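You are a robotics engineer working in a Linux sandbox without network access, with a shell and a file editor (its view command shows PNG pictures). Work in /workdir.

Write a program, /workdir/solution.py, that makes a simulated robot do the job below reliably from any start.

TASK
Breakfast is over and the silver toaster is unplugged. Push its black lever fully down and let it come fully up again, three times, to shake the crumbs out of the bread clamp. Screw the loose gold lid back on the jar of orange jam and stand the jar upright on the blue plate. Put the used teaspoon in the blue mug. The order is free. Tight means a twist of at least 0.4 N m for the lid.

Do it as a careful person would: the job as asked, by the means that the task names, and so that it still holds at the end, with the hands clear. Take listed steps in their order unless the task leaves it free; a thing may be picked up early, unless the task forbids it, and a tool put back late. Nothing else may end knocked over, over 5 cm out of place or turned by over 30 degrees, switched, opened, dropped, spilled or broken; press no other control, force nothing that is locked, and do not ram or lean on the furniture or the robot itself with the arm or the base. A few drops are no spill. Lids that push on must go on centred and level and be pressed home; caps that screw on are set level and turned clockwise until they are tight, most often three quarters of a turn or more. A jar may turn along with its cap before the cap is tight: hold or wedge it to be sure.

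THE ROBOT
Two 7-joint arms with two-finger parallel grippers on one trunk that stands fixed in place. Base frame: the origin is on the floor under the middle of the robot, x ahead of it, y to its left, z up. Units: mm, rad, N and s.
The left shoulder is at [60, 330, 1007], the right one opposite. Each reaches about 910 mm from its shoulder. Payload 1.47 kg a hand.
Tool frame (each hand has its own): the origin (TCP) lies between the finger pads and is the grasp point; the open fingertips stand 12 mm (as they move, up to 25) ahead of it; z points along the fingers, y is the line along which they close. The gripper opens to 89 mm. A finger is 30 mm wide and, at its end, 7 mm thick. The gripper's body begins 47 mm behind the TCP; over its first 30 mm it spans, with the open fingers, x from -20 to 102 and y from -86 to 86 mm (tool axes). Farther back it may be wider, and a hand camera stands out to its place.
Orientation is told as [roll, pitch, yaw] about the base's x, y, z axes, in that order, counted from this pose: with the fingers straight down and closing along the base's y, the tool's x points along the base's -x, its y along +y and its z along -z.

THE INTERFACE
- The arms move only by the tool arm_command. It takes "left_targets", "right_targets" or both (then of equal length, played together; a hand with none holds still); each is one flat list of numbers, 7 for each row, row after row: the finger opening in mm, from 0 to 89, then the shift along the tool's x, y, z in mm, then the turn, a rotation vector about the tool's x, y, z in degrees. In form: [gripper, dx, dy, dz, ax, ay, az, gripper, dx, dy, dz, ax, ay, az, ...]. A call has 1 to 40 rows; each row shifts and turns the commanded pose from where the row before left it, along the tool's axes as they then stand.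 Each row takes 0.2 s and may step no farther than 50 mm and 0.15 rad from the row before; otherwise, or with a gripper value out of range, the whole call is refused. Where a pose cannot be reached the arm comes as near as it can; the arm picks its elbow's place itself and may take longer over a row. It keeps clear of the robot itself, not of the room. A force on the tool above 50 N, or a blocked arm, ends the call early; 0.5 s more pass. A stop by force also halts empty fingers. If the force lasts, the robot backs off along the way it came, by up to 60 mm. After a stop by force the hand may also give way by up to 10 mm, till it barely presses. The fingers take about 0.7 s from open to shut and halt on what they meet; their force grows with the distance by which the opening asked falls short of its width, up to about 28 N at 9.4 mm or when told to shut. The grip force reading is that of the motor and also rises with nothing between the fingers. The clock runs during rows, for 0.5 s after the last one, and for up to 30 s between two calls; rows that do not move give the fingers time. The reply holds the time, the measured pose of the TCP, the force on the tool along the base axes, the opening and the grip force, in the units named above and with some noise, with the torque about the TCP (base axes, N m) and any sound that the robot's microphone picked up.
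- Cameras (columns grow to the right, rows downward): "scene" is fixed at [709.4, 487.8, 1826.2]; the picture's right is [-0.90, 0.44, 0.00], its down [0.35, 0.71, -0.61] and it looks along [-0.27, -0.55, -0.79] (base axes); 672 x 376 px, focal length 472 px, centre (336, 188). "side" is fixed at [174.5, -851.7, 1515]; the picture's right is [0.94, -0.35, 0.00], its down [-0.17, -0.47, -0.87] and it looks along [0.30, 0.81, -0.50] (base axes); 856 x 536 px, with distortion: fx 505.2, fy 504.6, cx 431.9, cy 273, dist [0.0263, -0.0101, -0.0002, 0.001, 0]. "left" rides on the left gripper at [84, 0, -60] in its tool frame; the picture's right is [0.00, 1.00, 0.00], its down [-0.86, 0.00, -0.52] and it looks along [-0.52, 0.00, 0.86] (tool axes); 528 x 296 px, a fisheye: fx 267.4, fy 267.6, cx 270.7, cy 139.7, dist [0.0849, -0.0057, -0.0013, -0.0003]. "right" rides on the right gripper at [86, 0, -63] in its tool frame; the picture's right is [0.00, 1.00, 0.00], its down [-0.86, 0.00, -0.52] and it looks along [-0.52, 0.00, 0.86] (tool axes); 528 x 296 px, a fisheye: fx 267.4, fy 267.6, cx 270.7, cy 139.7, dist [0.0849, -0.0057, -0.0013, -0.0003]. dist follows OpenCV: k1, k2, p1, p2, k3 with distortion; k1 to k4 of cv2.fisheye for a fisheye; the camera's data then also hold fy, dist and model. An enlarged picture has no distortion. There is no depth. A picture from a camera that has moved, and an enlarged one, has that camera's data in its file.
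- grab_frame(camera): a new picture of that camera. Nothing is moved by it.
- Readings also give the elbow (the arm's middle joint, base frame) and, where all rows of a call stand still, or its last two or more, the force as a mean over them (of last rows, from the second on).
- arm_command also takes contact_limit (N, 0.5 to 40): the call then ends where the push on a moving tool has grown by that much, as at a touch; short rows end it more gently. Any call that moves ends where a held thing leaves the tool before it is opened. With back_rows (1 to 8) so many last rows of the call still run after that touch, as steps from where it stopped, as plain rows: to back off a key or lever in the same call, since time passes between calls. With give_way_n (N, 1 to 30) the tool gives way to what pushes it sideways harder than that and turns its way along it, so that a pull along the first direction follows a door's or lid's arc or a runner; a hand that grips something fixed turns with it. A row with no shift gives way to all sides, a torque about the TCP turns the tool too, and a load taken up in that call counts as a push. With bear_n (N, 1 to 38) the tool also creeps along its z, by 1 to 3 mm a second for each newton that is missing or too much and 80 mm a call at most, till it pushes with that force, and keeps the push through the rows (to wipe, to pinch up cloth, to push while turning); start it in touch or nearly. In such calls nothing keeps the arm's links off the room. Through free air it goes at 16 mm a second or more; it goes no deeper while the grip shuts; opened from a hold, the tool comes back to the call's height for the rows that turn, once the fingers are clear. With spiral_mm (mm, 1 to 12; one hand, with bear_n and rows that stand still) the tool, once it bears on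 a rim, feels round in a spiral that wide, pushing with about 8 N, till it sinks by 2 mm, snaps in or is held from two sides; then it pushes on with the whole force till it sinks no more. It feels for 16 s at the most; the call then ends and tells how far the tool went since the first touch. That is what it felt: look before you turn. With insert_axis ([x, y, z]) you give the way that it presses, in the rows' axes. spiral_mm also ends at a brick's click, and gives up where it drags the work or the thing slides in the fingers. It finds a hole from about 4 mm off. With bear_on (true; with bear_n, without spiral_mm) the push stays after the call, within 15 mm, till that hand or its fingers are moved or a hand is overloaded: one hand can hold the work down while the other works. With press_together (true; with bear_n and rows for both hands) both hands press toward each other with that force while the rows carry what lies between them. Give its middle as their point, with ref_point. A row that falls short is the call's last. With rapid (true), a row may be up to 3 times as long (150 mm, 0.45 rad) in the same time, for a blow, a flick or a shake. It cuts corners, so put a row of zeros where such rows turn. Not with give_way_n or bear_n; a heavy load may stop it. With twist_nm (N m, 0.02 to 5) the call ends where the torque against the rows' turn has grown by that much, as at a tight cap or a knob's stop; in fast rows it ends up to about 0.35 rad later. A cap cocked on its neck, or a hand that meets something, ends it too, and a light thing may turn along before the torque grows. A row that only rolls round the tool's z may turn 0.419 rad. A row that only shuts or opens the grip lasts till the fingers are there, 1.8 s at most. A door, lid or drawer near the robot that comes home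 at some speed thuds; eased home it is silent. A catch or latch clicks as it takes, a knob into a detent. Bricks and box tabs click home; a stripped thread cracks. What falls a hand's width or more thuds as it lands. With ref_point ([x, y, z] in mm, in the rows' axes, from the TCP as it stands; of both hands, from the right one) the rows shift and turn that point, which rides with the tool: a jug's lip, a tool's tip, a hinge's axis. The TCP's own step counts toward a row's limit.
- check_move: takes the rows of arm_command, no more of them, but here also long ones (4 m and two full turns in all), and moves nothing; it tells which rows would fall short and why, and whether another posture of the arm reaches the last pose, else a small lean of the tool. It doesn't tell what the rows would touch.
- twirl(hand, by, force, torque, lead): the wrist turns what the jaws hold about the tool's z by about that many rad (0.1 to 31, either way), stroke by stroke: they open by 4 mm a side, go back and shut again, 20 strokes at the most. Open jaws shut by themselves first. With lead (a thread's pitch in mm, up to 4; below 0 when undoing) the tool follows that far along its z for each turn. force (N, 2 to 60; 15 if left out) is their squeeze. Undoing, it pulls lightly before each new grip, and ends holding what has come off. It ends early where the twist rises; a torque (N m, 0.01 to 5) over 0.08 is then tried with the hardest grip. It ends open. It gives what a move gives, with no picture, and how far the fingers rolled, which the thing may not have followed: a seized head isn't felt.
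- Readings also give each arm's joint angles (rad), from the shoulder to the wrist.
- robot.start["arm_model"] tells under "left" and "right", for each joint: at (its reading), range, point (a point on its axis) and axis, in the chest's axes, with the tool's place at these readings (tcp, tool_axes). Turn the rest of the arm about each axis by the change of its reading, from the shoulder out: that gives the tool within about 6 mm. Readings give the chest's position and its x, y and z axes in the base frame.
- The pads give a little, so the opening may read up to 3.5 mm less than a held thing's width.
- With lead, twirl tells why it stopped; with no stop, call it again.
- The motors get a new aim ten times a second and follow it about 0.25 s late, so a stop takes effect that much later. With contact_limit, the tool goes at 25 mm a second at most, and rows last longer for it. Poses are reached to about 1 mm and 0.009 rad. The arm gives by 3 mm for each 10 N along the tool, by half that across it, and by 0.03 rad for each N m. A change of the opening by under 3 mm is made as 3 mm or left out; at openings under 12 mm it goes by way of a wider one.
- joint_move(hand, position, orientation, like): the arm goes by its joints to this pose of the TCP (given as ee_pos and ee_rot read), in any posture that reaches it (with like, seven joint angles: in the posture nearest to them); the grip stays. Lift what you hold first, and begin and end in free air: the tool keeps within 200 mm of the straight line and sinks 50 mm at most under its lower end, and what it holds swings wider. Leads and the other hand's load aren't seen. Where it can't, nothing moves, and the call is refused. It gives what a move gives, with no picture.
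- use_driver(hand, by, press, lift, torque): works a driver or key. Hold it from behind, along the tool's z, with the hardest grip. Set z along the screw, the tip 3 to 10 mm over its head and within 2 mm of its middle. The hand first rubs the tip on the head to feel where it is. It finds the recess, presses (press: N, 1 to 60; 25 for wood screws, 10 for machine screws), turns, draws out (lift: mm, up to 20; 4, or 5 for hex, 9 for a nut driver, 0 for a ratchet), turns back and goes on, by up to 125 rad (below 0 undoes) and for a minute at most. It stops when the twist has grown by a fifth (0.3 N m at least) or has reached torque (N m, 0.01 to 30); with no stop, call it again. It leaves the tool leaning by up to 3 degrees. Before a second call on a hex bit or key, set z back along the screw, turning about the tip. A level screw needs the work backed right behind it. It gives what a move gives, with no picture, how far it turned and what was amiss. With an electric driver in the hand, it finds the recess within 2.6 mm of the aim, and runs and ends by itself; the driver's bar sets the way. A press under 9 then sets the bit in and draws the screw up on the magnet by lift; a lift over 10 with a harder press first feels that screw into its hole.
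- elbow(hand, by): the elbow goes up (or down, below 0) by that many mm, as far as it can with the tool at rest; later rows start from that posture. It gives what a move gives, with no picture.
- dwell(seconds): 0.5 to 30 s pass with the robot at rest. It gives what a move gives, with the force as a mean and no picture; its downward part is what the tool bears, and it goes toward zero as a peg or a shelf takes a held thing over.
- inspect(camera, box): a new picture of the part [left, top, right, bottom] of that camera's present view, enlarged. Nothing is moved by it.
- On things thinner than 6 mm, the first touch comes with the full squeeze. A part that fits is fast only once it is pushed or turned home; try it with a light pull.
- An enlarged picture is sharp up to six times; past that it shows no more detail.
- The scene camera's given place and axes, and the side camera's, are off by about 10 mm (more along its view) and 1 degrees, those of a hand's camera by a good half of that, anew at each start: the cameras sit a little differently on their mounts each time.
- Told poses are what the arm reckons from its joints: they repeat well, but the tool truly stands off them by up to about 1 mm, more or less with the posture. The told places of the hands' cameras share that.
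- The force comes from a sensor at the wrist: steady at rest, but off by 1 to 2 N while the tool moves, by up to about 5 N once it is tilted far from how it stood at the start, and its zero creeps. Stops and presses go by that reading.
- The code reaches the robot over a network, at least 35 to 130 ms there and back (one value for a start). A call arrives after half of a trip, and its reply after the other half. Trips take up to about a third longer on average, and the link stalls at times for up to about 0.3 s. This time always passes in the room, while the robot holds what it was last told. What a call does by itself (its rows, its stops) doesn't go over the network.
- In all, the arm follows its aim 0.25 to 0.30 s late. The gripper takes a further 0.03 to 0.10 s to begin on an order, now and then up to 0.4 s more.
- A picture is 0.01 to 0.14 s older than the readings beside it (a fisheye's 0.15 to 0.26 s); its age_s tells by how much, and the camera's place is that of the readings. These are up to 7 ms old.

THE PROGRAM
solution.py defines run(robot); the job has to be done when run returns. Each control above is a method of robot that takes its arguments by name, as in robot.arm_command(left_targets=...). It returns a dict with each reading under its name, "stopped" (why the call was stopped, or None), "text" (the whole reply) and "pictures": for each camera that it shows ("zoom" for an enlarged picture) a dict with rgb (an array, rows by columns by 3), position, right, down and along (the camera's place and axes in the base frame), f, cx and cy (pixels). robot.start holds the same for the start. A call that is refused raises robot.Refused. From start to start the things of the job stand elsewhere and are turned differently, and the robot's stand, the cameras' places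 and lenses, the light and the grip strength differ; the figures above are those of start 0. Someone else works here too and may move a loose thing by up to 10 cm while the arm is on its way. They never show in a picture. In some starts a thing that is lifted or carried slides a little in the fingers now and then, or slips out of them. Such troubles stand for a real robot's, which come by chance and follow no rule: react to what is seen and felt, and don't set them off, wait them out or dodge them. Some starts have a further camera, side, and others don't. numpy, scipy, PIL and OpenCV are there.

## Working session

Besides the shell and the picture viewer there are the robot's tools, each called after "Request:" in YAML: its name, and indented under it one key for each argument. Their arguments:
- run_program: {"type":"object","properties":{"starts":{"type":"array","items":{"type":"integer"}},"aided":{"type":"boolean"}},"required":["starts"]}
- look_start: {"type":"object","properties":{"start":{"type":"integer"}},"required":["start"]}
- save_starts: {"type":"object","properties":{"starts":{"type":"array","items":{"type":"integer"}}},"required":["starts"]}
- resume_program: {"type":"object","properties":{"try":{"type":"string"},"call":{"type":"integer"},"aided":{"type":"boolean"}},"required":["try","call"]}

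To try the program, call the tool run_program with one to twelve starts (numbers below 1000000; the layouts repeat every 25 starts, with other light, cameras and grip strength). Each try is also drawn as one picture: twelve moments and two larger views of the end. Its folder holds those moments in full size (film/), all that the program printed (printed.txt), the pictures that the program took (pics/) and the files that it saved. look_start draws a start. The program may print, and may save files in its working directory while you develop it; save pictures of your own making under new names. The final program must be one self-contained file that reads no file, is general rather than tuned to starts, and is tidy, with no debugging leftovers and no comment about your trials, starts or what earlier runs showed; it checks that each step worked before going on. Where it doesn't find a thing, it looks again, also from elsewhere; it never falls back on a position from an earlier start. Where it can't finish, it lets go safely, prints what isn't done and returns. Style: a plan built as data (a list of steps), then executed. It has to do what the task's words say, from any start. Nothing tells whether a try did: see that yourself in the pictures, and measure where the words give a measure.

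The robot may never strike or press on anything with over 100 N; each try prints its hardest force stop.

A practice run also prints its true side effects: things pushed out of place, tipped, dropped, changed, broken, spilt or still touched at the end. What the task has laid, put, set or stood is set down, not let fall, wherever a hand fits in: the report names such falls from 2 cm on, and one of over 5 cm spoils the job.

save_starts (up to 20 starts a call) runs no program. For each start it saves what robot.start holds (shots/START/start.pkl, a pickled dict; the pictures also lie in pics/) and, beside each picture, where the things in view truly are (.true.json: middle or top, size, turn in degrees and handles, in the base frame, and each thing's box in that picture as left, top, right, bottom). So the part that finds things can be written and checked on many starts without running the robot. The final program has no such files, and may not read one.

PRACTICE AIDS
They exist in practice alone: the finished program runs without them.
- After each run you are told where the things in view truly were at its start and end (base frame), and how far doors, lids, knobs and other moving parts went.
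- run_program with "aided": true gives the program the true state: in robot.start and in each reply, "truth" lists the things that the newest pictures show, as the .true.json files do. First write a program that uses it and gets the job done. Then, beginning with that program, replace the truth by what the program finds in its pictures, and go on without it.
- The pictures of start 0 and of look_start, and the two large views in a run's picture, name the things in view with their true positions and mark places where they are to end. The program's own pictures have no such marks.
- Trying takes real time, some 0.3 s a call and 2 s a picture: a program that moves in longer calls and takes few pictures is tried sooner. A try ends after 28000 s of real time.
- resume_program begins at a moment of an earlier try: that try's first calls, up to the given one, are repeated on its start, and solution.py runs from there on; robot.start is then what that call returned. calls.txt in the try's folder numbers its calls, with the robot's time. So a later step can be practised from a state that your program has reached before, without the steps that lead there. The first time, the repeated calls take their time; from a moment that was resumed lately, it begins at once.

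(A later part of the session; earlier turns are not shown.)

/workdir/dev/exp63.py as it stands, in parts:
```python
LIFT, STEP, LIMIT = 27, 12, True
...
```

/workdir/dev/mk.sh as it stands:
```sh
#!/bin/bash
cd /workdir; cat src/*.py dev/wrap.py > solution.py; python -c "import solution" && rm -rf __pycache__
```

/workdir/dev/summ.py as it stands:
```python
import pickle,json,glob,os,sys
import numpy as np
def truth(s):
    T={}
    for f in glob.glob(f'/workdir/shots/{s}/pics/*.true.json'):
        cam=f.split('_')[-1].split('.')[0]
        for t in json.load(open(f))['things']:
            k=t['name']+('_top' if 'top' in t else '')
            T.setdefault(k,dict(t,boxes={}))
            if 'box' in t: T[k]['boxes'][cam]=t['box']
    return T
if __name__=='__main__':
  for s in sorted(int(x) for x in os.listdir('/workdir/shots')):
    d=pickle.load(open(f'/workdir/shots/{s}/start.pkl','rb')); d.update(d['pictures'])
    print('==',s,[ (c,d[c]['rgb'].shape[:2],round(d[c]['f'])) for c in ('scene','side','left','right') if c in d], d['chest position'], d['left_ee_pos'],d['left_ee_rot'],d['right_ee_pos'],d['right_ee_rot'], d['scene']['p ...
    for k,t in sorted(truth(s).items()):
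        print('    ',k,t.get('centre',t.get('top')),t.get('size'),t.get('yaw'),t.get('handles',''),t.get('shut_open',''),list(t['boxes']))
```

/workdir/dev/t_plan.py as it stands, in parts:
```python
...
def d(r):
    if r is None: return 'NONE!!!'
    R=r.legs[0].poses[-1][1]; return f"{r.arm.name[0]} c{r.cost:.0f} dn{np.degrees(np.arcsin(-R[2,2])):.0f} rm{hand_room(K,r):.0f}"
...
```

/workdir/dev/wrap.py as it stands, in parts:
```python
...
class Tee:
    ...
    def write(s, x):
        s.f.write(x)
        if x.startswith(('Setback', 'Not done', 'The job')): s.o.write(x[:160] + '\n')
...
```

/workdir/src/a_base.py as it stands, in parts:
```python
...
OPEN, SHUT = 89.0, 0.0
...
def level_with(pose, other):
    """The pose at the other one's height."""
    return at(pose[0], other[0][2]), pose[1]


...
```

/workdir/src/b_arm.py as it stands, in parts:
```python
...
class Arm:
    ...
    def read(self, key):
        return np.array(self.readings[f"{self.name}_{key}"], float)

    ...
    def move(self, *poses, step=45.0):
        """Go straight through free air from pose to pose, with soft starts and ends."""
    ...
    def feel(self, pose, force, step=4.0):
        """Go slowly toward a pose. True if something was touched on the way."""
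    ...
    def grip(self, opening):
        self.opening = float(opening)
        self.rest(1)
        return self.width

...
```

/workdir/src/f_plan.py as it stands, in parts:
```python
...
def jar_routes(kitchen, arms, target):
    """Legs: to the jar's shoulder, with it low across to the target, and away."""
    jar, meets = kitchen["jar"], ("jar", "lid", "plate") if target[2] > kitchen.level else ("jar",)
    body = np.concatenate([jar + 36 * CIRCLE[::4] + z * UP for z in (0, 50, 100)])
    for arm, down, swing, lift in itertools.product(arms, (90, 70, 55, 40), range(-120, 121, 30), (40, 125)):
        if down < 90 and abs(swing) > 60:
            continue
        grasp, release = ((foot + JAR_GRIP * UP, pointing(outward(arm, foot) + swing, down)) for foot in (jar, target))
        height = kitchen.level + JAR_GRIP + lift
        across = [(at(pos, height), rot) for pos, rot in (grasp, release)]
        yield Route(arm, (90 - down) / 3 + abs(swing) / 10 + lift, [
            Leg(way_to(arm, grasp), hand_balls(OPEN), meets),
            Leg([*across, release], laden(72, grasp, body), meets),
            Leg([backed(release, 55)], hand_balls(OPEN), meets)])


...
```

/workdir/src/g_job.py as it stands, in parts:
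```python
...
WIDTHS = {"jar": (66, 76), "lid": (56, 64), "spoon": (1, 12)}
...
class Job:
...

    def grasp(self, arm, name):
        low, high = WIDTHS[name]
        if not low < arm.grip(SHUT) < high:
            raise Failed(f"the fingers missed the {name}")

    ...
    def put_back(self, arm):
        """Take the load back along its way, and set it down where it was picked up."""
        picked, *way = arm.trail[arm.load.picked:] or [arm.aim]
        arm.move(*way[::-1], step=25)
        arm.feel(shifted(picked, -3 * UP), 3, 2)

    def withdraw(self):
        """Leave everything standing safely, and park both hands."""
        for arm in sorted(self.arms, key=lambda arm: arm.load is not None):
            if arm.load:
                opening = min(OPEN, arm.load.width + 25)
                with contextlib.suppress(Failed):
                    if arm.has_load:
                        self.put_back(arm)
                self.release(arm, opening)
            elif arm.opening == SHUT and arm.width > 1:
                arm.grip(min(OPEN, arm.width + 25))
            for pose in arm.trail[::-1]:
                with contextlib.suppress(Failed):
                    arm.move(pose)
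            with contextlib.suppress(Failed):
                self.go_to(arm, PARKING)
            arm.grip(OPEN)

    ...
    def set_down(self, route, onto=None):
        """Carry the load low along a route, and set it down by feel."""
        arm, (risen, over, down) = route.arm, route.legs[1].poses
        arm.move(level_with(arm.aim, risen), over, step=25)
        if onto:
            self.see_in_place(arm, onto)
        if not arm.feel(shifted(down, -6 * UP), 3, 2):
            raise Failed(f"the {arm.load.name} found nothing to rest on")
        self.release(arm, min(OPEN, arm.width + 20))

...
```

Request:
resume_program:
  try: "022_start63"
  call: 106
  aided: true

```text
start 63: the program ran to its end; ended at 197 s after 15 calls; force stops 0; side effects: apricot jam jar was let fall 2 cm into its place; picture: runs/025_start63/film.png
truly, at the start (base frame, mm): toaster lever middle [881.0, 70.0, 1041.0], slid to -0.0 (shut 0.0, open 76.0); apricot jam jar middle [723.0, -160.0, 966.0], turned -8.0 degrees; side plate top [486.0, 401.0, 921.0], turned -96.0 degrees; teaspoon middle [563.0, -323.0, 922.0], turned 89.0 degrees; mug blue top [473.0, -173.0, 922.0], turned 87.0 degrees; mug middle [474.0, -155.0, 962.0], turned 87.0 degrees; lid middle [500.0, 20.0, 922.0], turned -90.0 degrees; side plate middle [486.0, 401.0, 925.0], turned -96.0 degrees
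truly, at the end (base frame, mm): toaster lever middle [881.0, 70.0, 1041.0], slid to -0.0 (shut 0.0, open 76.0); apricot jam jar middle [674.0, -96.0, 966.0], turned -11.0 degrees; side plate top [486.0, 401.0, 921.0], turned -96.0 degrees; teaspoon middle [563.0, -323.0, 922.0], turned 89.0 degrees; mug blue top [473.0, -173.0, 922.0], turned 87.0 degrees; toaster browning dial middle [772.0, 40.0, 953.0], turned to 100.0 degrees (shut 0.0, open 250.0); mug middle [474.0, -155.0, 962.0], turned 87.0 degrees; lid middle [500.0, 20.0, 922.0], turned -90.0 degrees; toaster cancel button middle [775.0, 100.0, 953.0], slid to -0.0 (shut 0.0, open 2.0); toaster plug middle [880.0, -151.0, 927.0], turned -90.0 degrees; toaster cord middle [898.0, -76.0, 949.0]; toaster middle [912.0, 70.0, 1010.0], turned -90.0 degrees; kettle cord middle [921.0, -310.0, 921.0]; third tripod leg middle [405.0, 585.0, 958.0], turned to 2.7 degrees (shut 0.0, open 52.0); slice of bread middle [733.0, 264.0, 928.0]; side plate middle [734.0, 265.0, 925.0], turned -90.0 degrees
truly, parts that move: toaster lever slides from 0 (shut) to 76 (open) mm: -0 at the start, -0 to -0 on the way, -0 at the end; third tripod leg turns from 0 (shut) to 52 (open) degrees: 2.7 at the start, 2.7 to 2.7 on the way, 2.7 at the end; second tripod leg turns from 0 (shut) to 52 (open) degrees: 2.2 at the start, 2.2 to 2.2 on the way, 2.2 at the end; first tripod leg turns from 0 (shut) to 52 (open) degrees: 7.7 at the start, 7.7 to 7.7 on the way, 7.7 at the end; kettle lid turns from 0 (shut) to 82 (open) degrees: -0 at the start, -0 to -0 on the way, -0 at the end; kettle switch turns from 0 (shut) to 14 (open) degrees: 0 at the start, 0 to 0 on the way, 0 at the end; toaster browning dial turns from 0 (shut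) to 250 (open) degrees: 100 at the start, 100 to 100 on the way, 100 at the end; toaster cancel button slides from 0 (shut) to 2 (open) mm: -0 at the start, -0 to -0 on the way, -0 at the end
start 185.9 [ 711.  -138.4  994.7] [ 0.7 -0.1  0.3] [-0.02  0.1   0.03] 71.6 28.3 [715.0, -137.0, 966.0]
grip 186.7 [ 711.  -138.4  994.7] [0.7 0.1 0.1] [-0.03  0.1   0.01] 71.6 27.7 [715.0, -137.0, 966.0]
up 188.1 [ 711.2 -138.2 1020.8] [ 0.9  0.1 -4.3] [-0.03  0.16  0.01] 71.6 27.6 [715.0, -137.0, 993.0]
the right arm was stopped: stopped in row 12 (right hand): the held thing left the tool; the commanded pose is now the measured one
failed 191.5 [ 653.   -88.8 1023.7] [ 1.6 -1.   1.1] [-0.06  0.11  0.  ] 61.5 0.9 [671.0, -91.0, 969.0]
rest 192.6 [ 653.3  -89.  1023.6] [ 1.4 -1.   0.4] [-0.01  0.1   0.01] 61.5 1.1 [671.0, -91.0, 969.0]
rest 193.6 [ 653.2  -89.  1023.6] [ 1.5 -0.8  0.3] [-0.03  0.13  0.  ] 61.5 0.1 [671.0, -91.0, 969.0]
open 194.8 [ 653.1  -88.6 1023.7] [1.  0.2 0.2] [-0.03  0.15  0.01] 88.7 0.1 [674.0, -96.0, 966.0]
open 197.0 [ 653.1  -88.6 1023.6] [1.  0.2 0.2] [-0.04  0.15  0.01] 88.7 0.1 [674.0, -96.0, 966.0]
```

```bash
cd /workdir; cat dev/t_plan.py; python - <<'EOF'
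import re,glob
out=[]
for f in sorted(glob.glob('runs/0*/log.txt')):
    level=None; step=None; L=open(f).read().split('\n')
    for i,l in enumerate(L):
        m=re.match(r'== SURVEY level ([\d.]+)',l)
        if m: level=float(m[1])
        if l.startswith('== STEP') and 'OK' not in l: step=l[8:]
        m=re.search(r"contact_limit': 3\} p\[([^\]]*)\].* w(7[\d.]+) STOP",l)
        if m and step and 'stand the jar' in step:
            z=float(m[1].split(',')[2]); 
            prev=[re.search(r' p\[([^\]]*)\]',x) for x in L[i-6:i]]
            top=max(float(p[1].split(',')[2]) for p in prev if p)
            out.append((f[5:16],step[14:20],round(z-level-80-(6 if 'plate' in step else 0),1),round(top-level-80)))
print(len(out)); print([o for o in out if abs(o[2])>2 or o[3]>60])
import numpy as np; print(np.percentile([o[2] for o in out],[0,10,50,90,100]))
EOF
```

```text
from data import *
from summ import truth
g=src(*'abcdef'); globals().update({k:v for k,v in g.items() if k!='__name__'})
def setup(s,rng=None):
    st=pickle.load(open(f'/workdir/shots/{s}/start.pkl','rb')); T=truth(s); rb=NS(start=st); arms=[Arm(rb,st,h) for h in('left','right')]
    P={}
    if 'lid' not in T: T['lid']={'centre':np.array(T['toaster lever']['handles'][0])-[262,50,0]}
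    for n,k in dict(lid='lid',jar='apricot jam jar',mug='mug blue_top',plate='side plate_top',spoon='teaspoon').items(): P[n]=at(ctr(T[k]),915)
    P['lever']=at(T['toaster lever']['handles'][0],1077)
    K=Kitchen(915.,None,P,T['mug blue_top']['yaw'],T['teaspoon']['yaw']); edge=P['lid'][0]-120; K.edge=edge
    if rng is not None:
        n=['lid','jar','mug','spoon','plate'][rng.integers(5)]; old=P[n]
        for _ in range(200):
            P[n]=old+heading(rng.uniform(0,360))*rng.uniform(50,100); B=np.array(K.blocks(n))
            if (B[:,0]-B[:,4]).min()>edge and K.room(np.c_[B[:,:2],np.full(len(B),915+5.),np.zeros(len(B))],(n,))>B[:,4].max()+15: break
        else: P[n]=old
        K.moved=n
    pts=np.array([(x,y) for x in np.arange(edge+5,900,10) for y in np.arange(-600,500,10.)]); keep=[K.room(np.array([[*p,920,0]]))>0 and gap(p,P['lever']+[-28,195,0])>100 for p in pts[abs(pts[:,1])<330]]
    K.bare=cKDTree(pts[abs(pts[:,1])<330][keep]); return K,arms
def d(r):
    if r is None: return 'NONE!!!'
    R=r.legs[0].poses[-1][1]; return f"{r.arm.name[0]} c{r.cost:.0f} dn{np.degrees(np.arcsin(-R[2,2])):.0f} rm{hand_room(K,r):.0f}"
if __name__=='__main__':
  seed=int(sys.argv[1]); 
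  for s in range(25):
    K,arms=setup(s,np.random.default_rng(seed*100+s) if seed else None); t=time.time(); o=f'{s:2d} '+getattr(K,'moved','')+f" jar{K['jar'][:2].astype(int)} "
    o+='feel '+('ok' if choose(K,feeling_routes(K,arms)) else 'NONE!!!')
    if not screwing_routes(K,arms):
        r=route_to_work_spot(K,arms); o+=' | move '+d(r)
        if r: K.places['jar']=at(r.legs[1].poses[-1][0],915); o+=str(K['jar'][:2].astype(int))
    h=screwing_routes(K,arms); o+=' | hold '+(d(h[0])+' / '+d(h[1]) if h else 'NONE!!!')
    K.places['lid']=K['jar']+[0,0,95]; tgt=K['plate']+[0,0,6]; o+=' | serve '+d(choose(K,jar_routes(K,arms,tgt)))
    K.places['jar']=tgt; K.places['lid']=tgt+[0,0,95]
    o+=' | lever '+d(choose(K,lever_routes(K,arms)))+' | spoon '+d(choose(K,spoon_routes(K,arms)))
    if not seed or 'NONE' in o or len(sys.argv)>2: print(o,f'{time.time()-t:.0f}s',flush=True)
52
[('016_start17', 'where ', 3.8, 40), ('017_start23', 'where ', 3.3, 41), ('017_start23', 'on the', 4.4, 41)]
[-0.6  -0.19  0.8   1.49  4.4 ]
```

```bash
cd /workdir; python - <<'EOF'
import re
def sub(path, a, b):
    s=open(path).read(); assert s.count(a)==1,(path,a,s.count(a)); open(path,'w').write(s.replace(a,b))
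sub('src/g_job.py','''    def grasp(self, arm, name):
        low, high = WIDTHS[name]
        if not low < arm.grip(SHUT) < high:''','''    def grasp(self, arm, name):
        """Grip with the full force, yet so that the fingers would not run on into a thing that slips."""
        low, high = WIDTHS[name]
        if not low < arm.grip(max(SHUT, low - 8)) < high:''')
sub('src/g_job.py','elif arm.opening == SHUT and arm.width > 1:','elif arm.width > arm.opening + 1:')
sub('src/g_job.py','arm.move(level_with(arm.aim, risen), over, step=25)','arm.move(level_with(arm.aim, risen), over, step=12)')
sub('src/g_job.py','"""Carry the load low along a route, and set it down by feel."""','"""Carry the load low and slowly along a route, and set it down by feel."""')
sub('src/g_job.py','arm.move(*way[::-1], step=25)','arm.move(*way[::-1], step=12)')
sub('src/f_plan.py','''    jar, meets = kitchen["jar"], ("jar", "lid", "plate") if target[2] > kitchen.level else ("jar",)
''','''    jar, onto_plate = kitchen["jar"], target[2] > kitchen.level
    meets, lifts = (("jar", "lid", "plate"), (33, 125)) if onto_plate else (("jar",), (15, 33, 125))
''')
sub('src/f_plan.py','range(-120, 121, 30), (40, 125)):','range(-120, 121, 30), lifts):')
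EOF
grep -h "inplace plate" runs/0*/log.txt | awk '{print $4}' | sort -n | tr '\n' ' '; cd dev; python t_plan.py 0
```

```text
0.39 0.42 0.43 0.43 0.45 0.47 0.49 0.49 0.51 0.51 0.52 0.52 0.52 0.54 0.54 0.55 0.56 0.57 0.61 0.62 0.65 0.66 0.67  0  jar[ 552 -107] feel ok | hold l c3 dn5 rm14 / r c0 dn90 rm24 | serve l c40 dn70 rm80 | lever l c37 dn45 rm43 | spoon r c10 dn75 rm22 1s
 1  jar[691  77] feel ok | move l c40 dn70 rm19[480 180] | hold r c3 dn5 rm32 / l c5 dn90 rm19 | serve l c33 dn90 rm165 | lever l c39 dn45 rm43 | spoon r c12 dn75 rm22 2s
 2  jar[617 -96] feel ok | hold l c17 dn5 rm6 / r c0 dn90 rm21 | serve r c39 dn90 rm35 | lever l c36 dn45 rm43 | spoon r c24 dn82 rm15 1s
 3  jar[464 134] feel ok | hold r c13 dn5 rm34 / l c18 dn90 rm24 | serve l c33 dn90 rm182 | lever l c37 dn45 rm43 | spoon r c12 dn75 rm22 1s
 4  jar[556 -75] feel ok | hold l c3 dn5 rm77 / r c0 dn90 rm24 | serve l c40 dn70 rm114 | lever l c34 dn45 rm43 | spoon r c9 dn75 rm22 1s
 5  jar[709  53] feel ok | move l c35 dn40 rm13[540 -60] | hold l c3 dn5 rm19 / r c0 dn90 rm22 | serve l c40 dn70 rm55 | lever l c37 dn45 rm43 | spoon r c12 dn75 rm22 2s
 6  jar[676  17] feel ok | move l c22 dn70 rm47[520 -20] | hold l c3 dn5 rm23 / r c2 dn90 rm21 | serve l c33 dn90 rm116 | lever l c36 dn45 rm43 | spoon r c10 dn75 rm22 2s
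 7  jar[ 631 -138] feel ok | hold l c17 dn5 rm49 / r c0 dn90 rm24 | serve r c40 dn70 rm97 | lever l c37 dn45 rm43 | spoon r c9 dn75 rm11 1s
 8  jar[666 -13] feel ok | move l c22 dn70 rm26[ 440 -100] | hold l c3 dn5 rm63 / r c5 dn90 rm24 | serve l c33 dn90 rm82 | lever l c37 dn45 rm43 | spoon r c10 dn75 rm22 2s
 9  jar[ 734 -139] feel ok | move r c22 dn70 rm33[480 -60] | hold l c3 dn5 rm66 / r c8 dn90 rm23 | serve l c33 dn90 rm75 | lever l c34 dn45 rm43 | spoon r c11 dn75 rm22 2s
10  jar[ 572 -194] feel ok | hold l c3 dn5 rm32 / r c0 dn90 rm24 | serve r c40 dn70 rm57 | lever l c36 dn45 rm43 | spoon r c39 dn90 rm12 1s
11  jar[572  82] feel ok | hold r c3 dn5 rm42 / l c15 dn90 rm21 | serve l c33 dn90 rm35 | lever l c34 dn45 rm43 | spoon r c11 dn75 rm22 1s
12  jar[666 -28] feel ok | move l c22 dn70 rm74[520 -20] | hold l c3 dn5 rm50 / r c2 dn90 rm21 | serve l c33 dn90 rm120 | lever l c36 dn45 rm43 | spoon r c30 dn75 rm9 2s
13  jar[ 723 -160] feel ok | move r c22 dn70 rm46[580 -80] | hold l c3 dn5 rm20 / r c10 dn90 rm24 | serve l c46 dn70 rm46 | lever l c37 dn45 rm43 | spoon r c11 dn75 rm22 1s
14  jar[ 699 -231] feel ok | move r c40 dn70 rm19[ 400 -100] | hold l c3 dn5 rm96 / r c5 dn90 rm23 | serve l c33 dn90 rm67 | lever l c35 dn45 rm43 | spoon r c14 dn75 rm22 2s
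15  jar[637  29] feel ok | move l c40 dn70 rm19[420 -80] | hold l c3 dn5 rm32 / r c5 dn90 rm23 | serve l c33 dn90 rm78 | lever l c37 dn45 rm43 | spoon r c10 dn75 rm22 2s
16  jar[701 -34] feel ok | move r c22 dn70 rm69[520 -20] | hold l c3 dn5 rm22 / r c2 dn90 rm21 | serve l c33 dn90 rm94 | lever l c36 dn45 rm43 | spoon r c11 dn75 rm22 2s
17  jar[660 -30] feel ok | move l c22 dn70 rm30[ 440 -100] | hold l c3 dn5 rm25 / r c5 dn90 rm24 | serve l c33 dn90 rm38 | lever l c37 dn45 rm43 | spoon r c9 dn75 rm22 2s
18  jar[ 802 -115] feel ok | move r c30 dn55 rm22[540 -60] | hold l c3 dn5 rm26 / r c0 dn90 rm22 | serve l c40 dn70 rm66 | lever l c47 dn55 rm29 | spoon r c10 dn75 rm22 1s
19  jar[ 786 -187] feel ok | move r c45 dn55 rm20[ 420 -220] | hold l c3 dn5 rm22 / r c0 dn90 rm24 | serve l c40 dn70 rm37 | lever l c37 dn45 rm43 | spoon r c10 dn75 rm22 1s
20  jar[671 -54] feel ok | move l c22 dn70 rm30[600 -60] | hold l c17 dn5 rm37 / r c18 dn90 rm24 | serve l c40 dn70 rm89 | lever l c37 dn45 rm43 | spoon r c11 dn75 rm22 2s
21  jar[716 -80] feel ok | move r c45 dn55 rm16[400 140] | hold r c3 dn5 rm40 / l c5 dn90 rm21 | serve l c33 dn90 rm145 | lever l c35 dn45 rm43 | spoon r c12 dn75 rm9 2s
22  jar[694  75] feel ok | move l c35 dn40 rm20[ 640 -140] | hold l c27 dn5 rm10 / r c0 dn90 rm24 | serve r c40 dn70 rm50 | lever l c37 dn45 rm43 | spoon r c11 dn75 rm22 2s
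23  jar[670  11] feel ok | move l c22 dn70 rm17[ 440 -100] | hold l c3 dn5 rm12 / r c5 dn90 rm23 | serve l c33 dn90 rm81 | lever l c37 dn45 rm43 | spoon r c10 dn75 rm22 2s
24  jar[654  35] feel ok | move l c30 dn55 rm10[580   0] | hold l c27 dn5 rm9 / r c8 dn90 rm24 | serve l c33 dn90 rm47 | lever l c35 dn45 rm43 | spoon r c12 dn75 rm22 2s
```

```bash
cd /workdir; sed -i 's|yield Route(arm, (90 - down) / 3 + abs(swing) / 10 + lift, \[|yield Route(arm, (90 - down) / 3 + abs(swing) / 10 + lift ** 2 / 100, [|' src/f_plan.py; grep -n "lift \*\* 2" src/f_plan.py; cd dev; python t_plan.py 0 | grep move | cut -c1-100; cd ..; dev/mk.sh
```

```text
208:        yield Route(arm, (90 - down) / 3 + abs(swing) / 10 + lift ** 2 / 100, [
 1  jar[691  77] feel ok | move l c18 dn70 rm19[480 180] | hold r c3 dn5 rm32 / l c5 dn90 rm19 | ser
 5  jar[709  53] feel ok | move l c22 dn40 rm13[540 -60] | hold l c3 dn5 rm19 / r c0 dn90 rm22 | ser
 6  jar[676  17] feel ok | move l c9 dn70 rm47[520 -20] | hold l c3 dn5 rm23 / r c2 dn90 rm21 | serv
 8  jar[666 -13] feel ok | move l c18 dn70 rm32[ 440 -100] | hold l c3 dn5 rm63 / r c5 dn90 rm24 | s
 9  jar[ 734 -139] feel ok | move r c9 dn70 rm33[480 -60] | hold l c3 dn5 rm66 / r c8 dn90 rm23 | se
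12  jar[666 -28] feel ok | move l c9 dn70 rm74[520 -20] | hold l c3 dn5 rm50 / r c2 dn90 rm21 | serv
13  jar[ 723 -160] feel ok | move r c9 dn70 rm46[580 -80] | hold l c3 dn5 rm20 / r c10 dn90 rm24 | s
14  jar[ 699 -231] feel ok | move r c18 dn70 rm19[ 400 -100] | hold l c3 dn5 rm96 / r c5 dn90 rm23 |
15  jar[637  29] feel ok | move l c18 dn70 rm19[420 -80] | hold l c3 dn5 rm32 / r c5 dn90 rm23 | ser
16  jar[701 -34] feel ok | move r c9 dn70 rm69[520 -20] | hold l c3 dn5 rm22 / r c2 dn90 rm21 | serv
17  jar[660 -30] feel ok | move l c9 dn70 rm30[ 440 -100] | hold l c3 dn5 rm25 / r c5 dn90 rm24 | se
18  jar[ 802 -115] feel ok | move r c17 dn55 rm22[540 -60] | hold l c3 dn5 rm26 / r c0 dn90 rm22 | s
19  jar[ 786 -187] feel ok | move r c23 dn55 rm20[ 420 -220] | hold l c3 dn5 rm22 / r c0 dn90 rm24 |
20  jar[671 -54] feel ok | move l c9 dn70 rm30[600 -60] | hold l c17 dn5 rm37 / r c18 dn90 rm24 | se
21  jar[716 -80] feel ok | move r c23 dn55 rm16[400 140] | hold r c3 dn5 rm40 / l c5 dn90 rm21 | ser
22  jar[694  75] feel ok | move l c22 dn40 rm20[ 640 -140] | hold l c27 dn5 rm10 / r c0 dn90 rm24 | 
23  jar[670  11] feel ok | move l c18 dn70 rm25[ 440 -100] | hold l c3 dn5 rm12 / r c5 dn90 rm23 | s
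24  jar[654  35] feel ok | move l c17 dn55 rm10[580   0] | hold l c27 dn5 rm9 / r c8 dn90 rm24 | ser
```

Request:
run_program:
  starts: [63,23,17,88,99,97,55,69]
  aided: true

```text
start 63: the program ran to its end; ended at 691 s after 398 calls; force stops 0; side effects: none; picture: runs/026_start63/film.png
truly, at the start (base frame, mm): toaster lever middle [881.0, 70.0, 1041.0], slid to -0.0 (shut 0.0, open 76.0); apricot jam jar middle [723.0, -160.0, 966.0], turned -8.0 degrees; side plate top [486.0, 401.0, 921.0], turned -96.0 degrees; teaspoon middle [563.0, -323.0, 922.0], turned 89.0 degrees; mug blue top [473.0, -173.0, 922.0], turned 87.0 degrees; mug middle [474.0, -155.0, 962.0], turned 87.0 degrees; lid middle [500.0, 20.0, 922.0], turned -90.0 degrees; side plate middle [486.0, 401.0, 925.0], turned -96.0 degrees
truly, at the end (base frame, mm): toaster lever middle [881.0, 70.0, 1041.0], slid to -0.0 (shut 0.0, open 76.0); apricot jam jar middle [485.0, 402.0, 973.0], turned 55.0 degrees; side plate top [486.0, 401.0, 921.0], turned -96.0 degrees; teaspoon middle [490.0, -182.0, 985.0], turned 157.0 degrees; mug blue top [473.0, -173.0, 922.0], turned 87.0 degrees; lid middle [485.0, 402.0, 1021.0], turned -40.0 degrees; third tripod leg middle [405.0, 585.0, 958.0], turned to 2.7 degrees (shut 0.0, open 52.0); second tripod leg middle [408.0, 572.0, 928.0], turned to 2.2 degrees (shut 0.0, open 52.0); side plate middle [486.0, 401.0, 925.0], turned -96.0 degrees; first tripod leg middle [404.0, 615.0, 930.0], turned to 7.7 degrees (shut 0.0, open 52.0)
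truly, parts that move: toaster lever slides from 0 (shut) to 76 (open) mm: -0 at the start, -0 to 76 on the way, -0 at the end; third tripod leg turns from 0 (shut) to 52 (open) degrees: 2.7 at the start, 2.7 to 2.7 on the way, 2.7 at the end; second tripod leg turns from 0 (shut) to 52 (open) degrees: 2.2 at the start, 2.2 to 2.2 on the way, 2.2 at the end; first tripod leg turns from 0 (shut) to 52 (open) degrees: 7.7 at the start, 7.7 to 7.7 on the way, 7.7 at the end; kettle lid turns from 0 (shut) to 82 (open) degrees: -0 at the start, -0 to -0 on the way, -0 at the end; kettle switch turns from 0 (shut) to 14 (open) degrees: 0 at the start, 0 to 0 on the way, 0 at the end; toaster browning dial turns from 0 (shut) to 250 (open) degrees: 100 at the start, 100 to 100 on the way, 100 at the end; toaster cancel button slides from 0 (shut) to 2 (open) mm: -0 at the start, -0 to -0 on the way, -0 at the end
The job is done.

start 23: the program ran to its end; ended at 691 s after 397 calls; force stops 0; side effects: none; picture: runs/026_start23/film.png
truly, at the start (base frame, mm): toaster lever middle [881.0, 70.0, 1041.0], slid to -0.0 (shut 0.0, open 76.0); apricot jam jar middle [670.0, 11.0, 966.0], turned 99.0 degrees; side plate top [478.0, 204.0, 921.0], turned 144.0 degrees; teaspoon middle [558.0, -221.0, 922.0], turned -83.0 degrees; mug blue top [754.0, -155.0, 922.0], turned -141.0 degrees; side plate middle [478.0, 204.0, 925.0], turned 144.0 degrees; lid middle [500.0, 20.0, 922.0], turned -90.0 degrees
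truly, at the end (base frame, mm): toaster lever middle [881.0, 70.0, 1041.0], slid to -0.0 (shut 0.0, open 76.0); apricot jam jar middle [481.0, 202.0, 973.0], turned 108.0 degrees; side plate top [478.0, 204.0, 921.0], turned 143.0 degrees; teaspoon middle [764.0, -137.0, 985.0], turned -120.0 degrees; third tripod leg middle [405.0, 585.0, 958.0], turned to 2.7 degrees (shut 0.0, open 52.0); lid middle [481.0, 202.0, 1021.0], turned 90.0 degrees; second tripod leg middle [408.0, 572.0, 928.0], turned to 2.2 degrees (shut 0.0, open 52.0); first tripod leg middle [404.0, 615.0, 930.0], turned to 7.7 degrees (shut 0.0, open 52.0)
truly, parts that move: toaster lever slides from 0 (shut) to 76 (open) mm: -0 at the start, -0 to 76 on the way, -0 at the end; third tripod leg turns from 0 (shut) to 52 (open) degrees: 2.7 at the start, 2.7 to 2.7 on the way, 2.7 at the end; second tripod leg turns from 0 (shut) to 52 (open) degrees: 2.2 at the start, 2.2 to 2.2 on the way, 2.2 at the end; first tripod leg turns from 0 (shut) to 52 (open) degrees: 7.7 at the start, 7.7 to 7.7 on the way, 7.7 at the end; kettle lid turns from 0 (shut) to 82 (open) degrees: -0 at the start, -0 to -0 on the way, -0 at the end; kettle switch turns from 0 (shut) to 14 (open) degrees: 0 at the start, 0 to 0 on the way, 0 at the end; toaster browning dial turns from 0 (shut) to 250 (open) degrees: 100 at the start, 100 to 100 on the way, 100 at the end; toaster cancel button slides from 0 (shut) to 2 (open) mm: -0 at the start, -0 to -0 on the way, -0 at the end
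The job is done.

start 17: the program ran to its end; ended at 694 s after 392 calls; force stops 0; side effects: none; picture: runs/026_start17/film.png
truly, at the start (base frame, mm): toaster lever middle [881.0, 70.0, 1041.0], slid to -0.0 (shut 0.0, open 76.0); apricot jam jar middle [660.0, -30.0, 966.0], turned -123.0 degrees; side plate top [480.0, 222.0, 921.0], turned 28.0 degrees; teaspoon middle [512.0, -392.0, 922.0], turned -120.0 degrees; mug blue top [440.0, -239.0, 922.0], turned 26.0 degrees; side plate middle [480.0, 222.0, 925.0], turned 28.0 degrees; lid middle [500.0, 20.0, 922.0], turned -90.0 degrees; mug middle [456.0, -231.0, 962.0], turned 26.0 degrees
truly, at the end (base frame, mm): toaster lever middle [881.0, 70.0, 1041.0], slid to -0.0 (shut 0.0, open 76.0); apricot jam jar middle [481.0, 223.0, 973.0], turned -107.0 degrees; side plate top [480.0, 222.0, 921.0], turned 28.0 degrees; teaspoon middle [448.0, -226.0, 982.0], turned -123.0 degrees; mug blue top [440.0, -239.0, 922.0], turned 26.0 degrees; third tripod leg middle [405.0, 585.0, 958.0], turned to 2.7 degrees (shut 0.0, open 52.0); lid middle [481.0, 223.0, 1021.0], turned -2.0 degrees; second tripod leg middle [408.0, 572.0, 928.0], turned to 2.2 degrees (shut 0.0, open 52.0); mug middle [456.0, -231.0, 962.0], turned 26.0 degrees; first tripod leg middle [404.0, 615.0, 930.0], turned to 7.7 degrees (shut 0.0, open 52.0)
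truly, parts that move: toaster lever slides from 0 (shut) to 76 (open) mm: -0 at the start, -0 to 76 on the way, -0 at the end; third tripod leg turns from 0 (shut) to 52 (open) degrees: 2.7 at the start, 2.7 to 2.7 on the way, 2.7 at the end; second tripod leg turns from 0 (shut) to 52 (open) degrees: 2.2 at the start, 2.2 to 2.2 on the way, 2.2 at the end; first tripod leg turns from 0 (shut) to 52 (open) degrees: 7.7 at the start, 7.7 to 7.7 on the way, 7.7 at the end; kettle lid turns from 0 (shut) to 82 (open) degrees: -0 at the start, -0 to -0 on the way, -0 at the end; kettle switch turns from 0 (shut) to 14 (open) degrees: 0 at the start, 0 to 0 on the way, 0 at the end; toaster browning dial turns from 0 (shut) to 250 (open) degrees: 100 at the start, 100 to 100 on the way, 100 at the end; toaster cancel button slides from 0 (shut) to 2 (open) mm: -0 at the start, -0 to -0 on the way, -0 at the end
The job is done.

start 88: the program ran to its end; ended at 678 s after 392 calls; force stops 0; side effects: none; picture: runs/026_start88/film.png
truly, at the start (base frame, mm): toaster lever middle [881.0, 70.0, 1041.0], slid to -0.0 (shut 0.0, open 76.0); apricot jam jar middle [723.0, -160.0, 966.0], turned -8.0 degrees; side plate top [486.0, 401.0, 921.0], turned -96.0 degrees; teaspoon middle [563.0, -323.0, 922.0], turned 89.0 degrees; mug blue top [473.0, -173.0, 922.0], turned 87.0 degrees; third tripod leg middle [405.0, 585.0, 958.0], turned to 2.7 degrees (shut 0.0, open 52.0); mug middle [474.0, -155.0, 962.0], turned 87.0 degrees; second tripod leg middle [408.0, 572.0, 928.0], turned to 2.2 degrees (shut 0.0, open 52.0); first tripod leg middle [404.0, 615.0, 930.0], turned to 7.7 degrees (shut 0.0, open 52.0); side plate middle [486.0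, 401.0, 925.0], turned -96.0 degrees
truly, at the end (base frame, mm): toaster lever middle [881.0, 70.0, 1041.0], slid to -0.0 (shut 0.0, open 76.0); apricot jam jar middle [486.0, 400.0, 973.0], turned 51.0 degrees; side plate top [486.0, 401.0, 921.0], turned -96.0 degrees; teaspoon middle [488.0, -180.0, 983.0], turned 156.0 degrees; mug blue top [473.0, -173.0, 922.0], turned 87.0 degrees; lid middle [486.0, 400.0, 1021.0], turned -41.0 degrees; third tripod leg middle [405.0, 585.0, 958.0], turned to 2.7 degrees (shut 0.0, open 52.0); second tripod leg middle [408.0, 572.0, 928.0], turned to 2.2 degrees (shut 0.0, open 52.0); side plate middle [486.0, 401.0, 925.0], turned -96.0 degrees; first tripod leg middle [404.0, 615.0, 930.0], turned to 7.7 degrees (shut 0.0, open 52.0)
truly, parts that move: toaster lever slides from 0 (shut) to 76 (open) mm: -0 at the start, -0 to 76 on the way, -0 at the end; third tripod leg turns from 0 (shut) to 52 (open) degrees: 2.7 at the start, 2.7 to 2.7 on the way, 2.7 at the end; second tripod leg turns from 0 (shut) to 52 (open) degrees: 2.2 at the start, 2.2 to 2.2 on the way, 2.2 at the end; first tripod leg turns from 0 (shut) to 52 (open) degrees: 7.7 at the start, 7.7 to 7.7 on the way, 7.7 at the end; kettle lid turns from 0 (shut) to 82 (open) degrees: -0 at the start, -0 to -0 on the way, -0 at the end; kettle switch turns from 0 (shut) to 14 (open) degrees: 0 at the start, 0 to 0 on the way, 0 at the end; toaster browning dial turns from 0 (shut) to 250 (open) degrees: 100 at the start, 100 to 100 on the way, 100 at the end; toaster cancel button slides from 0 (shut) to 2 (open) mm: -0 at the start, -0 to -0 on the way, -0 at the end
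The job is done.

start 99: the program ran to its end; ended at 679 s after 390 calls; force stops 0; side effects: none; picture: runs/026_start99/film.png
truly, at the start (base frame, mm): toaster lever middle [831.0, 70.0, 1041.0], slid to -0.0 (shut 0.0, open 76.0); apricot jam jar middle [654.0, 35.0, 966.0], turned -106.0 degrees; side plate top [459.0, 240.0, 921.0], turned 95.0 degrees; teaspoon middle [418.0, -139.0, 922.0], turned -49.0 degrees; mug blue top [498.0, -331.0, 922.0], turned 174.0 degrees; mug middle [480.0, -329.0, 962.0], turned 174.0 degrees; lid middle [450.0, 20.0, 922.0], turned -90.0 degrees; side plate middle [459.0, 240.0, 925.0], turned 95.0 degrees
truly, at the end (base frame, mm): toaster lever middle [831.0, 70.0, 1041.0], slid to -0.0 (shut 0.0, open 76.0); apricot jam jar middle [461.0, 240.0, 973.0], turned -92.0 degrees; side plate top [459.0, 240.0, 921.0], turned 95.0 degrees; teaspoon middle [510.0, -320.0, 983.0], turned -137.0 degrees; mug blue top [498.0, -331.0, 922.0], turned 174.0 degrees; lid middle [461.0, 240.0, 1021.0], turned -45.0 degrees; third tripod leg middle [355.0, 585.0, 958.0], turned to 2.7 degrees (shut 0.0, open 52.0); second tripod leg middle [358.0, 572.0, 928.0], turned to 2.2 degrees (shut 0.0, open 52.0); mug middle [480.0, -329.0, 962.0], turned 174.0 degrees; first tripod leg middle [354.0, 615.0, 930.0], turned to 7.7 degrees (shut 0.0, open 52.0); side plate middle [459.0, 240.0, 925.0], turned 95.0 degrees; phone tripod middle [541.0, 610.0, 948.0], turned 97.0 degrees
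truly, parts that move: toaster lever slides from 0 (shut) to 76 (open) mm: -0 at the start, -0 to 76 on the way, -0 at the end; third tripod leg turns from 0 (shut) to 52 (open) degrees: 2.7 at the start, 2.7 to 2.7 on the way, 2.7 at the end; second tripod leg turns from 0 (shut) to 52 (open) degrees: 2.2 at the start, 2.2 to 2.2 on the way, 2.2 at the end; first tripod leg turns from 0 (shut) to 52 (open) degrees: 7.7 at the start, 7.7 to 7.7 on the way, 7.7 at the end; kettle switch turns from 0 (shut) to 14 (open) degrees: 0 at the start, 0 to 0 on the way, 0 at the end; toaster browning dial turns from 0 (shut) to 250 (open) degrees: 100 at the start, 100 to 100 on the way, 100 at the end; kettle lid turns from 0 (shut) to 82 (open) degrees: -0 at the start, -0 to -0 on the way, -0 at the end; toaster cancel button slides from 0 (shut) to 2 (open) mm: -0 at the start, -0 to -0 on the way, -0 at the end
The job is done.

start 97: the program ran to its end; ended at 700 s after 392 calls; force stops 0; side effects: none; picture: runs/026_start97/film.png
truly, at the start (base frame, mm): toaster lever middle [881.0, 70.0, 1041.0], slid to -0.0 (shut 0.0, open 76.0); apricot jam jar middle [694.0, 75.0, 966.0], turned -13.0 degrees; side plate top [483.0, 218.0, 921.0], turned 72.0 degrees; teaspoon middle [514.0, -154.0, 922.0], turned 85.0 degrees; mug blue top [765.0, -291.0, 922.0], turned -178.0 degrees; lid middle [500.0, 20.0, 922.0], turned -90.0 degrees; side plate middle [483.0, 218.0, 925.0], turned 72.0 degrees
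truly, at the end (base frame, mm): toaster lever middle [881.0, 70.0, 1041.0], slid to -0.0 (shut 0.0, open 76.0); apricot jam jar middle [484.0, 216.0, 973.0], turned 3.0 degrees; side plate top [483.0, 218.0, 921.0], turned 72.0 degrees; teaspoon middle [773.0, -299.0, 980.0], turned 134.0 degrees; mug blue top [765.0, -291.0, 922.0], turned -178.0 degrees; third tripod leg middle [405.0, 585.0, 958.0], turned to 2.7 degrees (shut 0.0, open 52.0); lid middle [484.0, 216.0, 1021.0], turned 45.0 degrees; second tripod leg middle [408.0, 572.0, 928.0], turned to 2.2 degrees (shut 0.0, open 52.0); first tripod leg middle [404.0, 615.0, 930.0], turned to 7.7 degrees (shut 0.0, open 52.0)
truly, parts that move: toaster lever slides from 0 (shut) to 76 (open) mm: -0 at the start, -0 to 76 on the way, -0 at the end; third tripod leg turns from 0 (shut) to 52 (open) degrees: 2.7 at the start, 2.7 to 2.7 on the way, 2.7 at the end; second tripod leg turns from 0 (shut) to 52 (open) degrees: 2.2 at the start, 2.2 to 2.2 on the way, 2.2 at the end; first tripod leg turns from 0 (shut) to 52 (open) degrees: 7.7 at the start, 7.7 to 7.7 on the way, 7.7 at the end; kettle lid turns from 0 (shut) to 82 (open) degrees: -0 at the start, -0 to -0 on the way, -0 at the end; kettle switch turns from 0 (shut) to 14 (open) degrees: 0 at the start, 0 to 0 on the way, 0 at the end; toaster browning dial turns from 0 (shut) to 250 (open) degrees: 100 at the start, 100 to 100 on the way, 100 at the end; toaster cancel button slides from 0 (shut) to 2 (open) mm: -0 at the start, -0 to -0 on the way, -0 at the end
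The job is done.

start 55: the program ran to its end; ended at 909 s after 519 calls; force stops 0; side effects: none; picture: runs/026_start55/film.png
truly, at the start (base frame, mm): toaster lever middle [881.0, 120.0, 1041.0], slid to -0.0 (shut 0.0, open 76.0); apricot jam jar middle [709.0, 53.0, 966.0], turned 57.0 degrees; side plate top [509.0, 466.0, 921.0], turned -6.0 degrees; teaspoon middle [411.0, -63.0, 922.0], turned 63.0 degrees; mug blue top [733.0, -250.0, 922.0], turned 82.0 degrees; lid middle [500.0, 70.0, 922.0], turned -90.0 degrees
truly, at the end (base frame, mm): toaster lever middle [881.0, 120.0, 1041.0], slid to -0.0 (shut 0.0, open 76.0); apricot jam jar middle [510.0, 466.0, 973.0], turned 92.0 degrees; side plate top [509.0, 466.0, 921.0], turned -6.0 degrees; teaspoon middle [414.0, -178.0, 923.0], turned 89.0 degrees; mug blue top [733.0, -250.0, 922.0], turned 82.0 degrees; lid middle [510.0, 466.0, 1021.0], turned -13.0 degrees; third tripod leg middle [405.0, 635.0, 958.0], turned to 2.7 degrees (shut 0.0, open 52.0); second tripod leg middle [408.0, 622.0, 928.0], turned to 2.2 degrees (shut 0.0, open 52.0); side plate middle [509.0, 466.0, 925.0], turned -6.0 degrees; first tripod leg middle [404.0, 665.0, 930.0], turned to 7.7 degrees (shut 0.0, open 52.0)
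truly, parts that move: toaster lever slides from 0 (shut) to 76 (open) mm: -0 at the start, -0 to 76 on the way, -0 at the end; third tripod leg turns from 0 (shut) to 52 (open) degrees: 2.7 at the start, 2.7 to 2.7 on the way, 2.7 at the end; second tripod leg turns from 0 (shut) to 52 (open) degrees: 2.2 at the start, 2.2 to 2.2 on the way, 2.2 at the end; first tripod leg turns from 0 (shut) to 52 (open) degrees: 7.7 at the start, 7.7 to 7.7 on the way, 7.7 at the end; kettle switch turns from 0 (shut) to 14 (open) degrees: 0 at the start, 0 to 0 on the way, 0 at the end; kettle lid turns from 0 (shut) to 82 (open) degrees: -0 at the start, -0 to -0 on the way, -0 at the end; toaster browning dial turns from 0 (shut) to 250 (open) degrees: 100 at the start, 100 to 100 on the way, 100 at the end; toaster cancel button slides from 0 (shut) to 2 (open) mm: -0 at the start, -0 to -0 on the way, -0 at the end
Setback: the right arm was stopped: stopped in row 6 (right hand): the held thing left the tool; the commanded pose is now the measured one
Setback: the spoon was not found
Setback: the spoon was not found
Setback: the spoon was not found
Setback: the spoon was not found
Not done: lay the teaspoon where a hand can take it; put the teaspoon in the blue mug

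start 69: the program ran to its end; ended at 706 s after 394 calls; force stops 0; side effects: none; picture: runs/026_start69/film.png
truly, at the start (base frame, mm): toaster lever middle [881.0, 70.0, 1041.0], slid to -0.0 (shut 0.0, open 76.0); apricot jam jar middle [786.0, -187.0, 966.0], turned -62.0 degrees; side plate top [468.0, 228.0, 921.0], turned 176.0 degrees; teaspoon middle [516.0, -101.0, 922.0], turned -97.0 degrees; mug blue top [555.0, -370.0, 922.0], turned 179.0 degrees; lid middle [500.0, 20.0, 922.0], turned -90.0 degrees; side plate middle [468.0, 228.0, 925.0], turned 176.0 degrees
truly, at the end (base frame, mm): toaster lever middle [881.0, 70.0, 1041.0], slid to -0.0 (shut 0.0, open 76.0); apricot jam jar middle [468.0, 229.0, 973.0], turned -19.0 degrees; side plate top [468.0, 228.0, 921.0], turned 176.0 degrees; teaspoon middle [567.0, -362.0, 982.0], turned -143.0 degrees; mug blue top [555.0, -370.0, 922.0], turned 179.0 degrees; lid middle [468.0, 229.0, 1021.0], turned 46.0 degrees; third tripod leg middle [405.0, 585.0, 958.0], turned to 2.7 degrees (shut 0.0, open 52.0); second tripod leg middle [408.0, 572.0, 928.0], turned to 2.2 degrees (shut 0.0, open 52.0); first tripod leg middle [404.0, 615.0, 930.0], turned to 7.7 degrees (shut 0.0, open 52.0); mug middle [537.0, -370.0, 962.0], turned 179.0 degrees; side plate middle [468.0, 228.0, 925.0], turned 176.0 degrees
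truly, parts that move: toaster lever slides from 0 (shut) to 76 (open) mm: -0 at the start, -0 to 76 on the way, -0 at the end; third tripod leg turns from 0 (shut) to 52 (open) degrees: 2.7 at the start, 2.7 to 2.7 on the way, 2.7 at the end; second tripod leg turns from 0 (shut) to 52 (open) degrees: 2.2 at the start, 2.2 to 2.2 on the way, 2.2 at the end; first tripod leg turns from 0 (shut) to 52 (open) degrees: 7.7 at the start, 7.7 to 7.7 on the way, 7.7 at the end; kettle lid turns from 0 (shut) to 82 (open) degrees: -0 at the start, -0 to -0 on the way, -0 at the end; kettle switch turns from 0 (shut) to 14 (open) degrees: 0 at the start, 0 to 0 on the way, 0 at the end; toaster browning dial turns from 0 (shut) to 250 (open) degrees: 100 at the start, 100 to 100 on the way, 100 at the end; toaster cancel button slides from 0 (shut) to 2 (open) mm: -0 at the start, -0 to -0 on the way, -0 at the end
The job is done.
```

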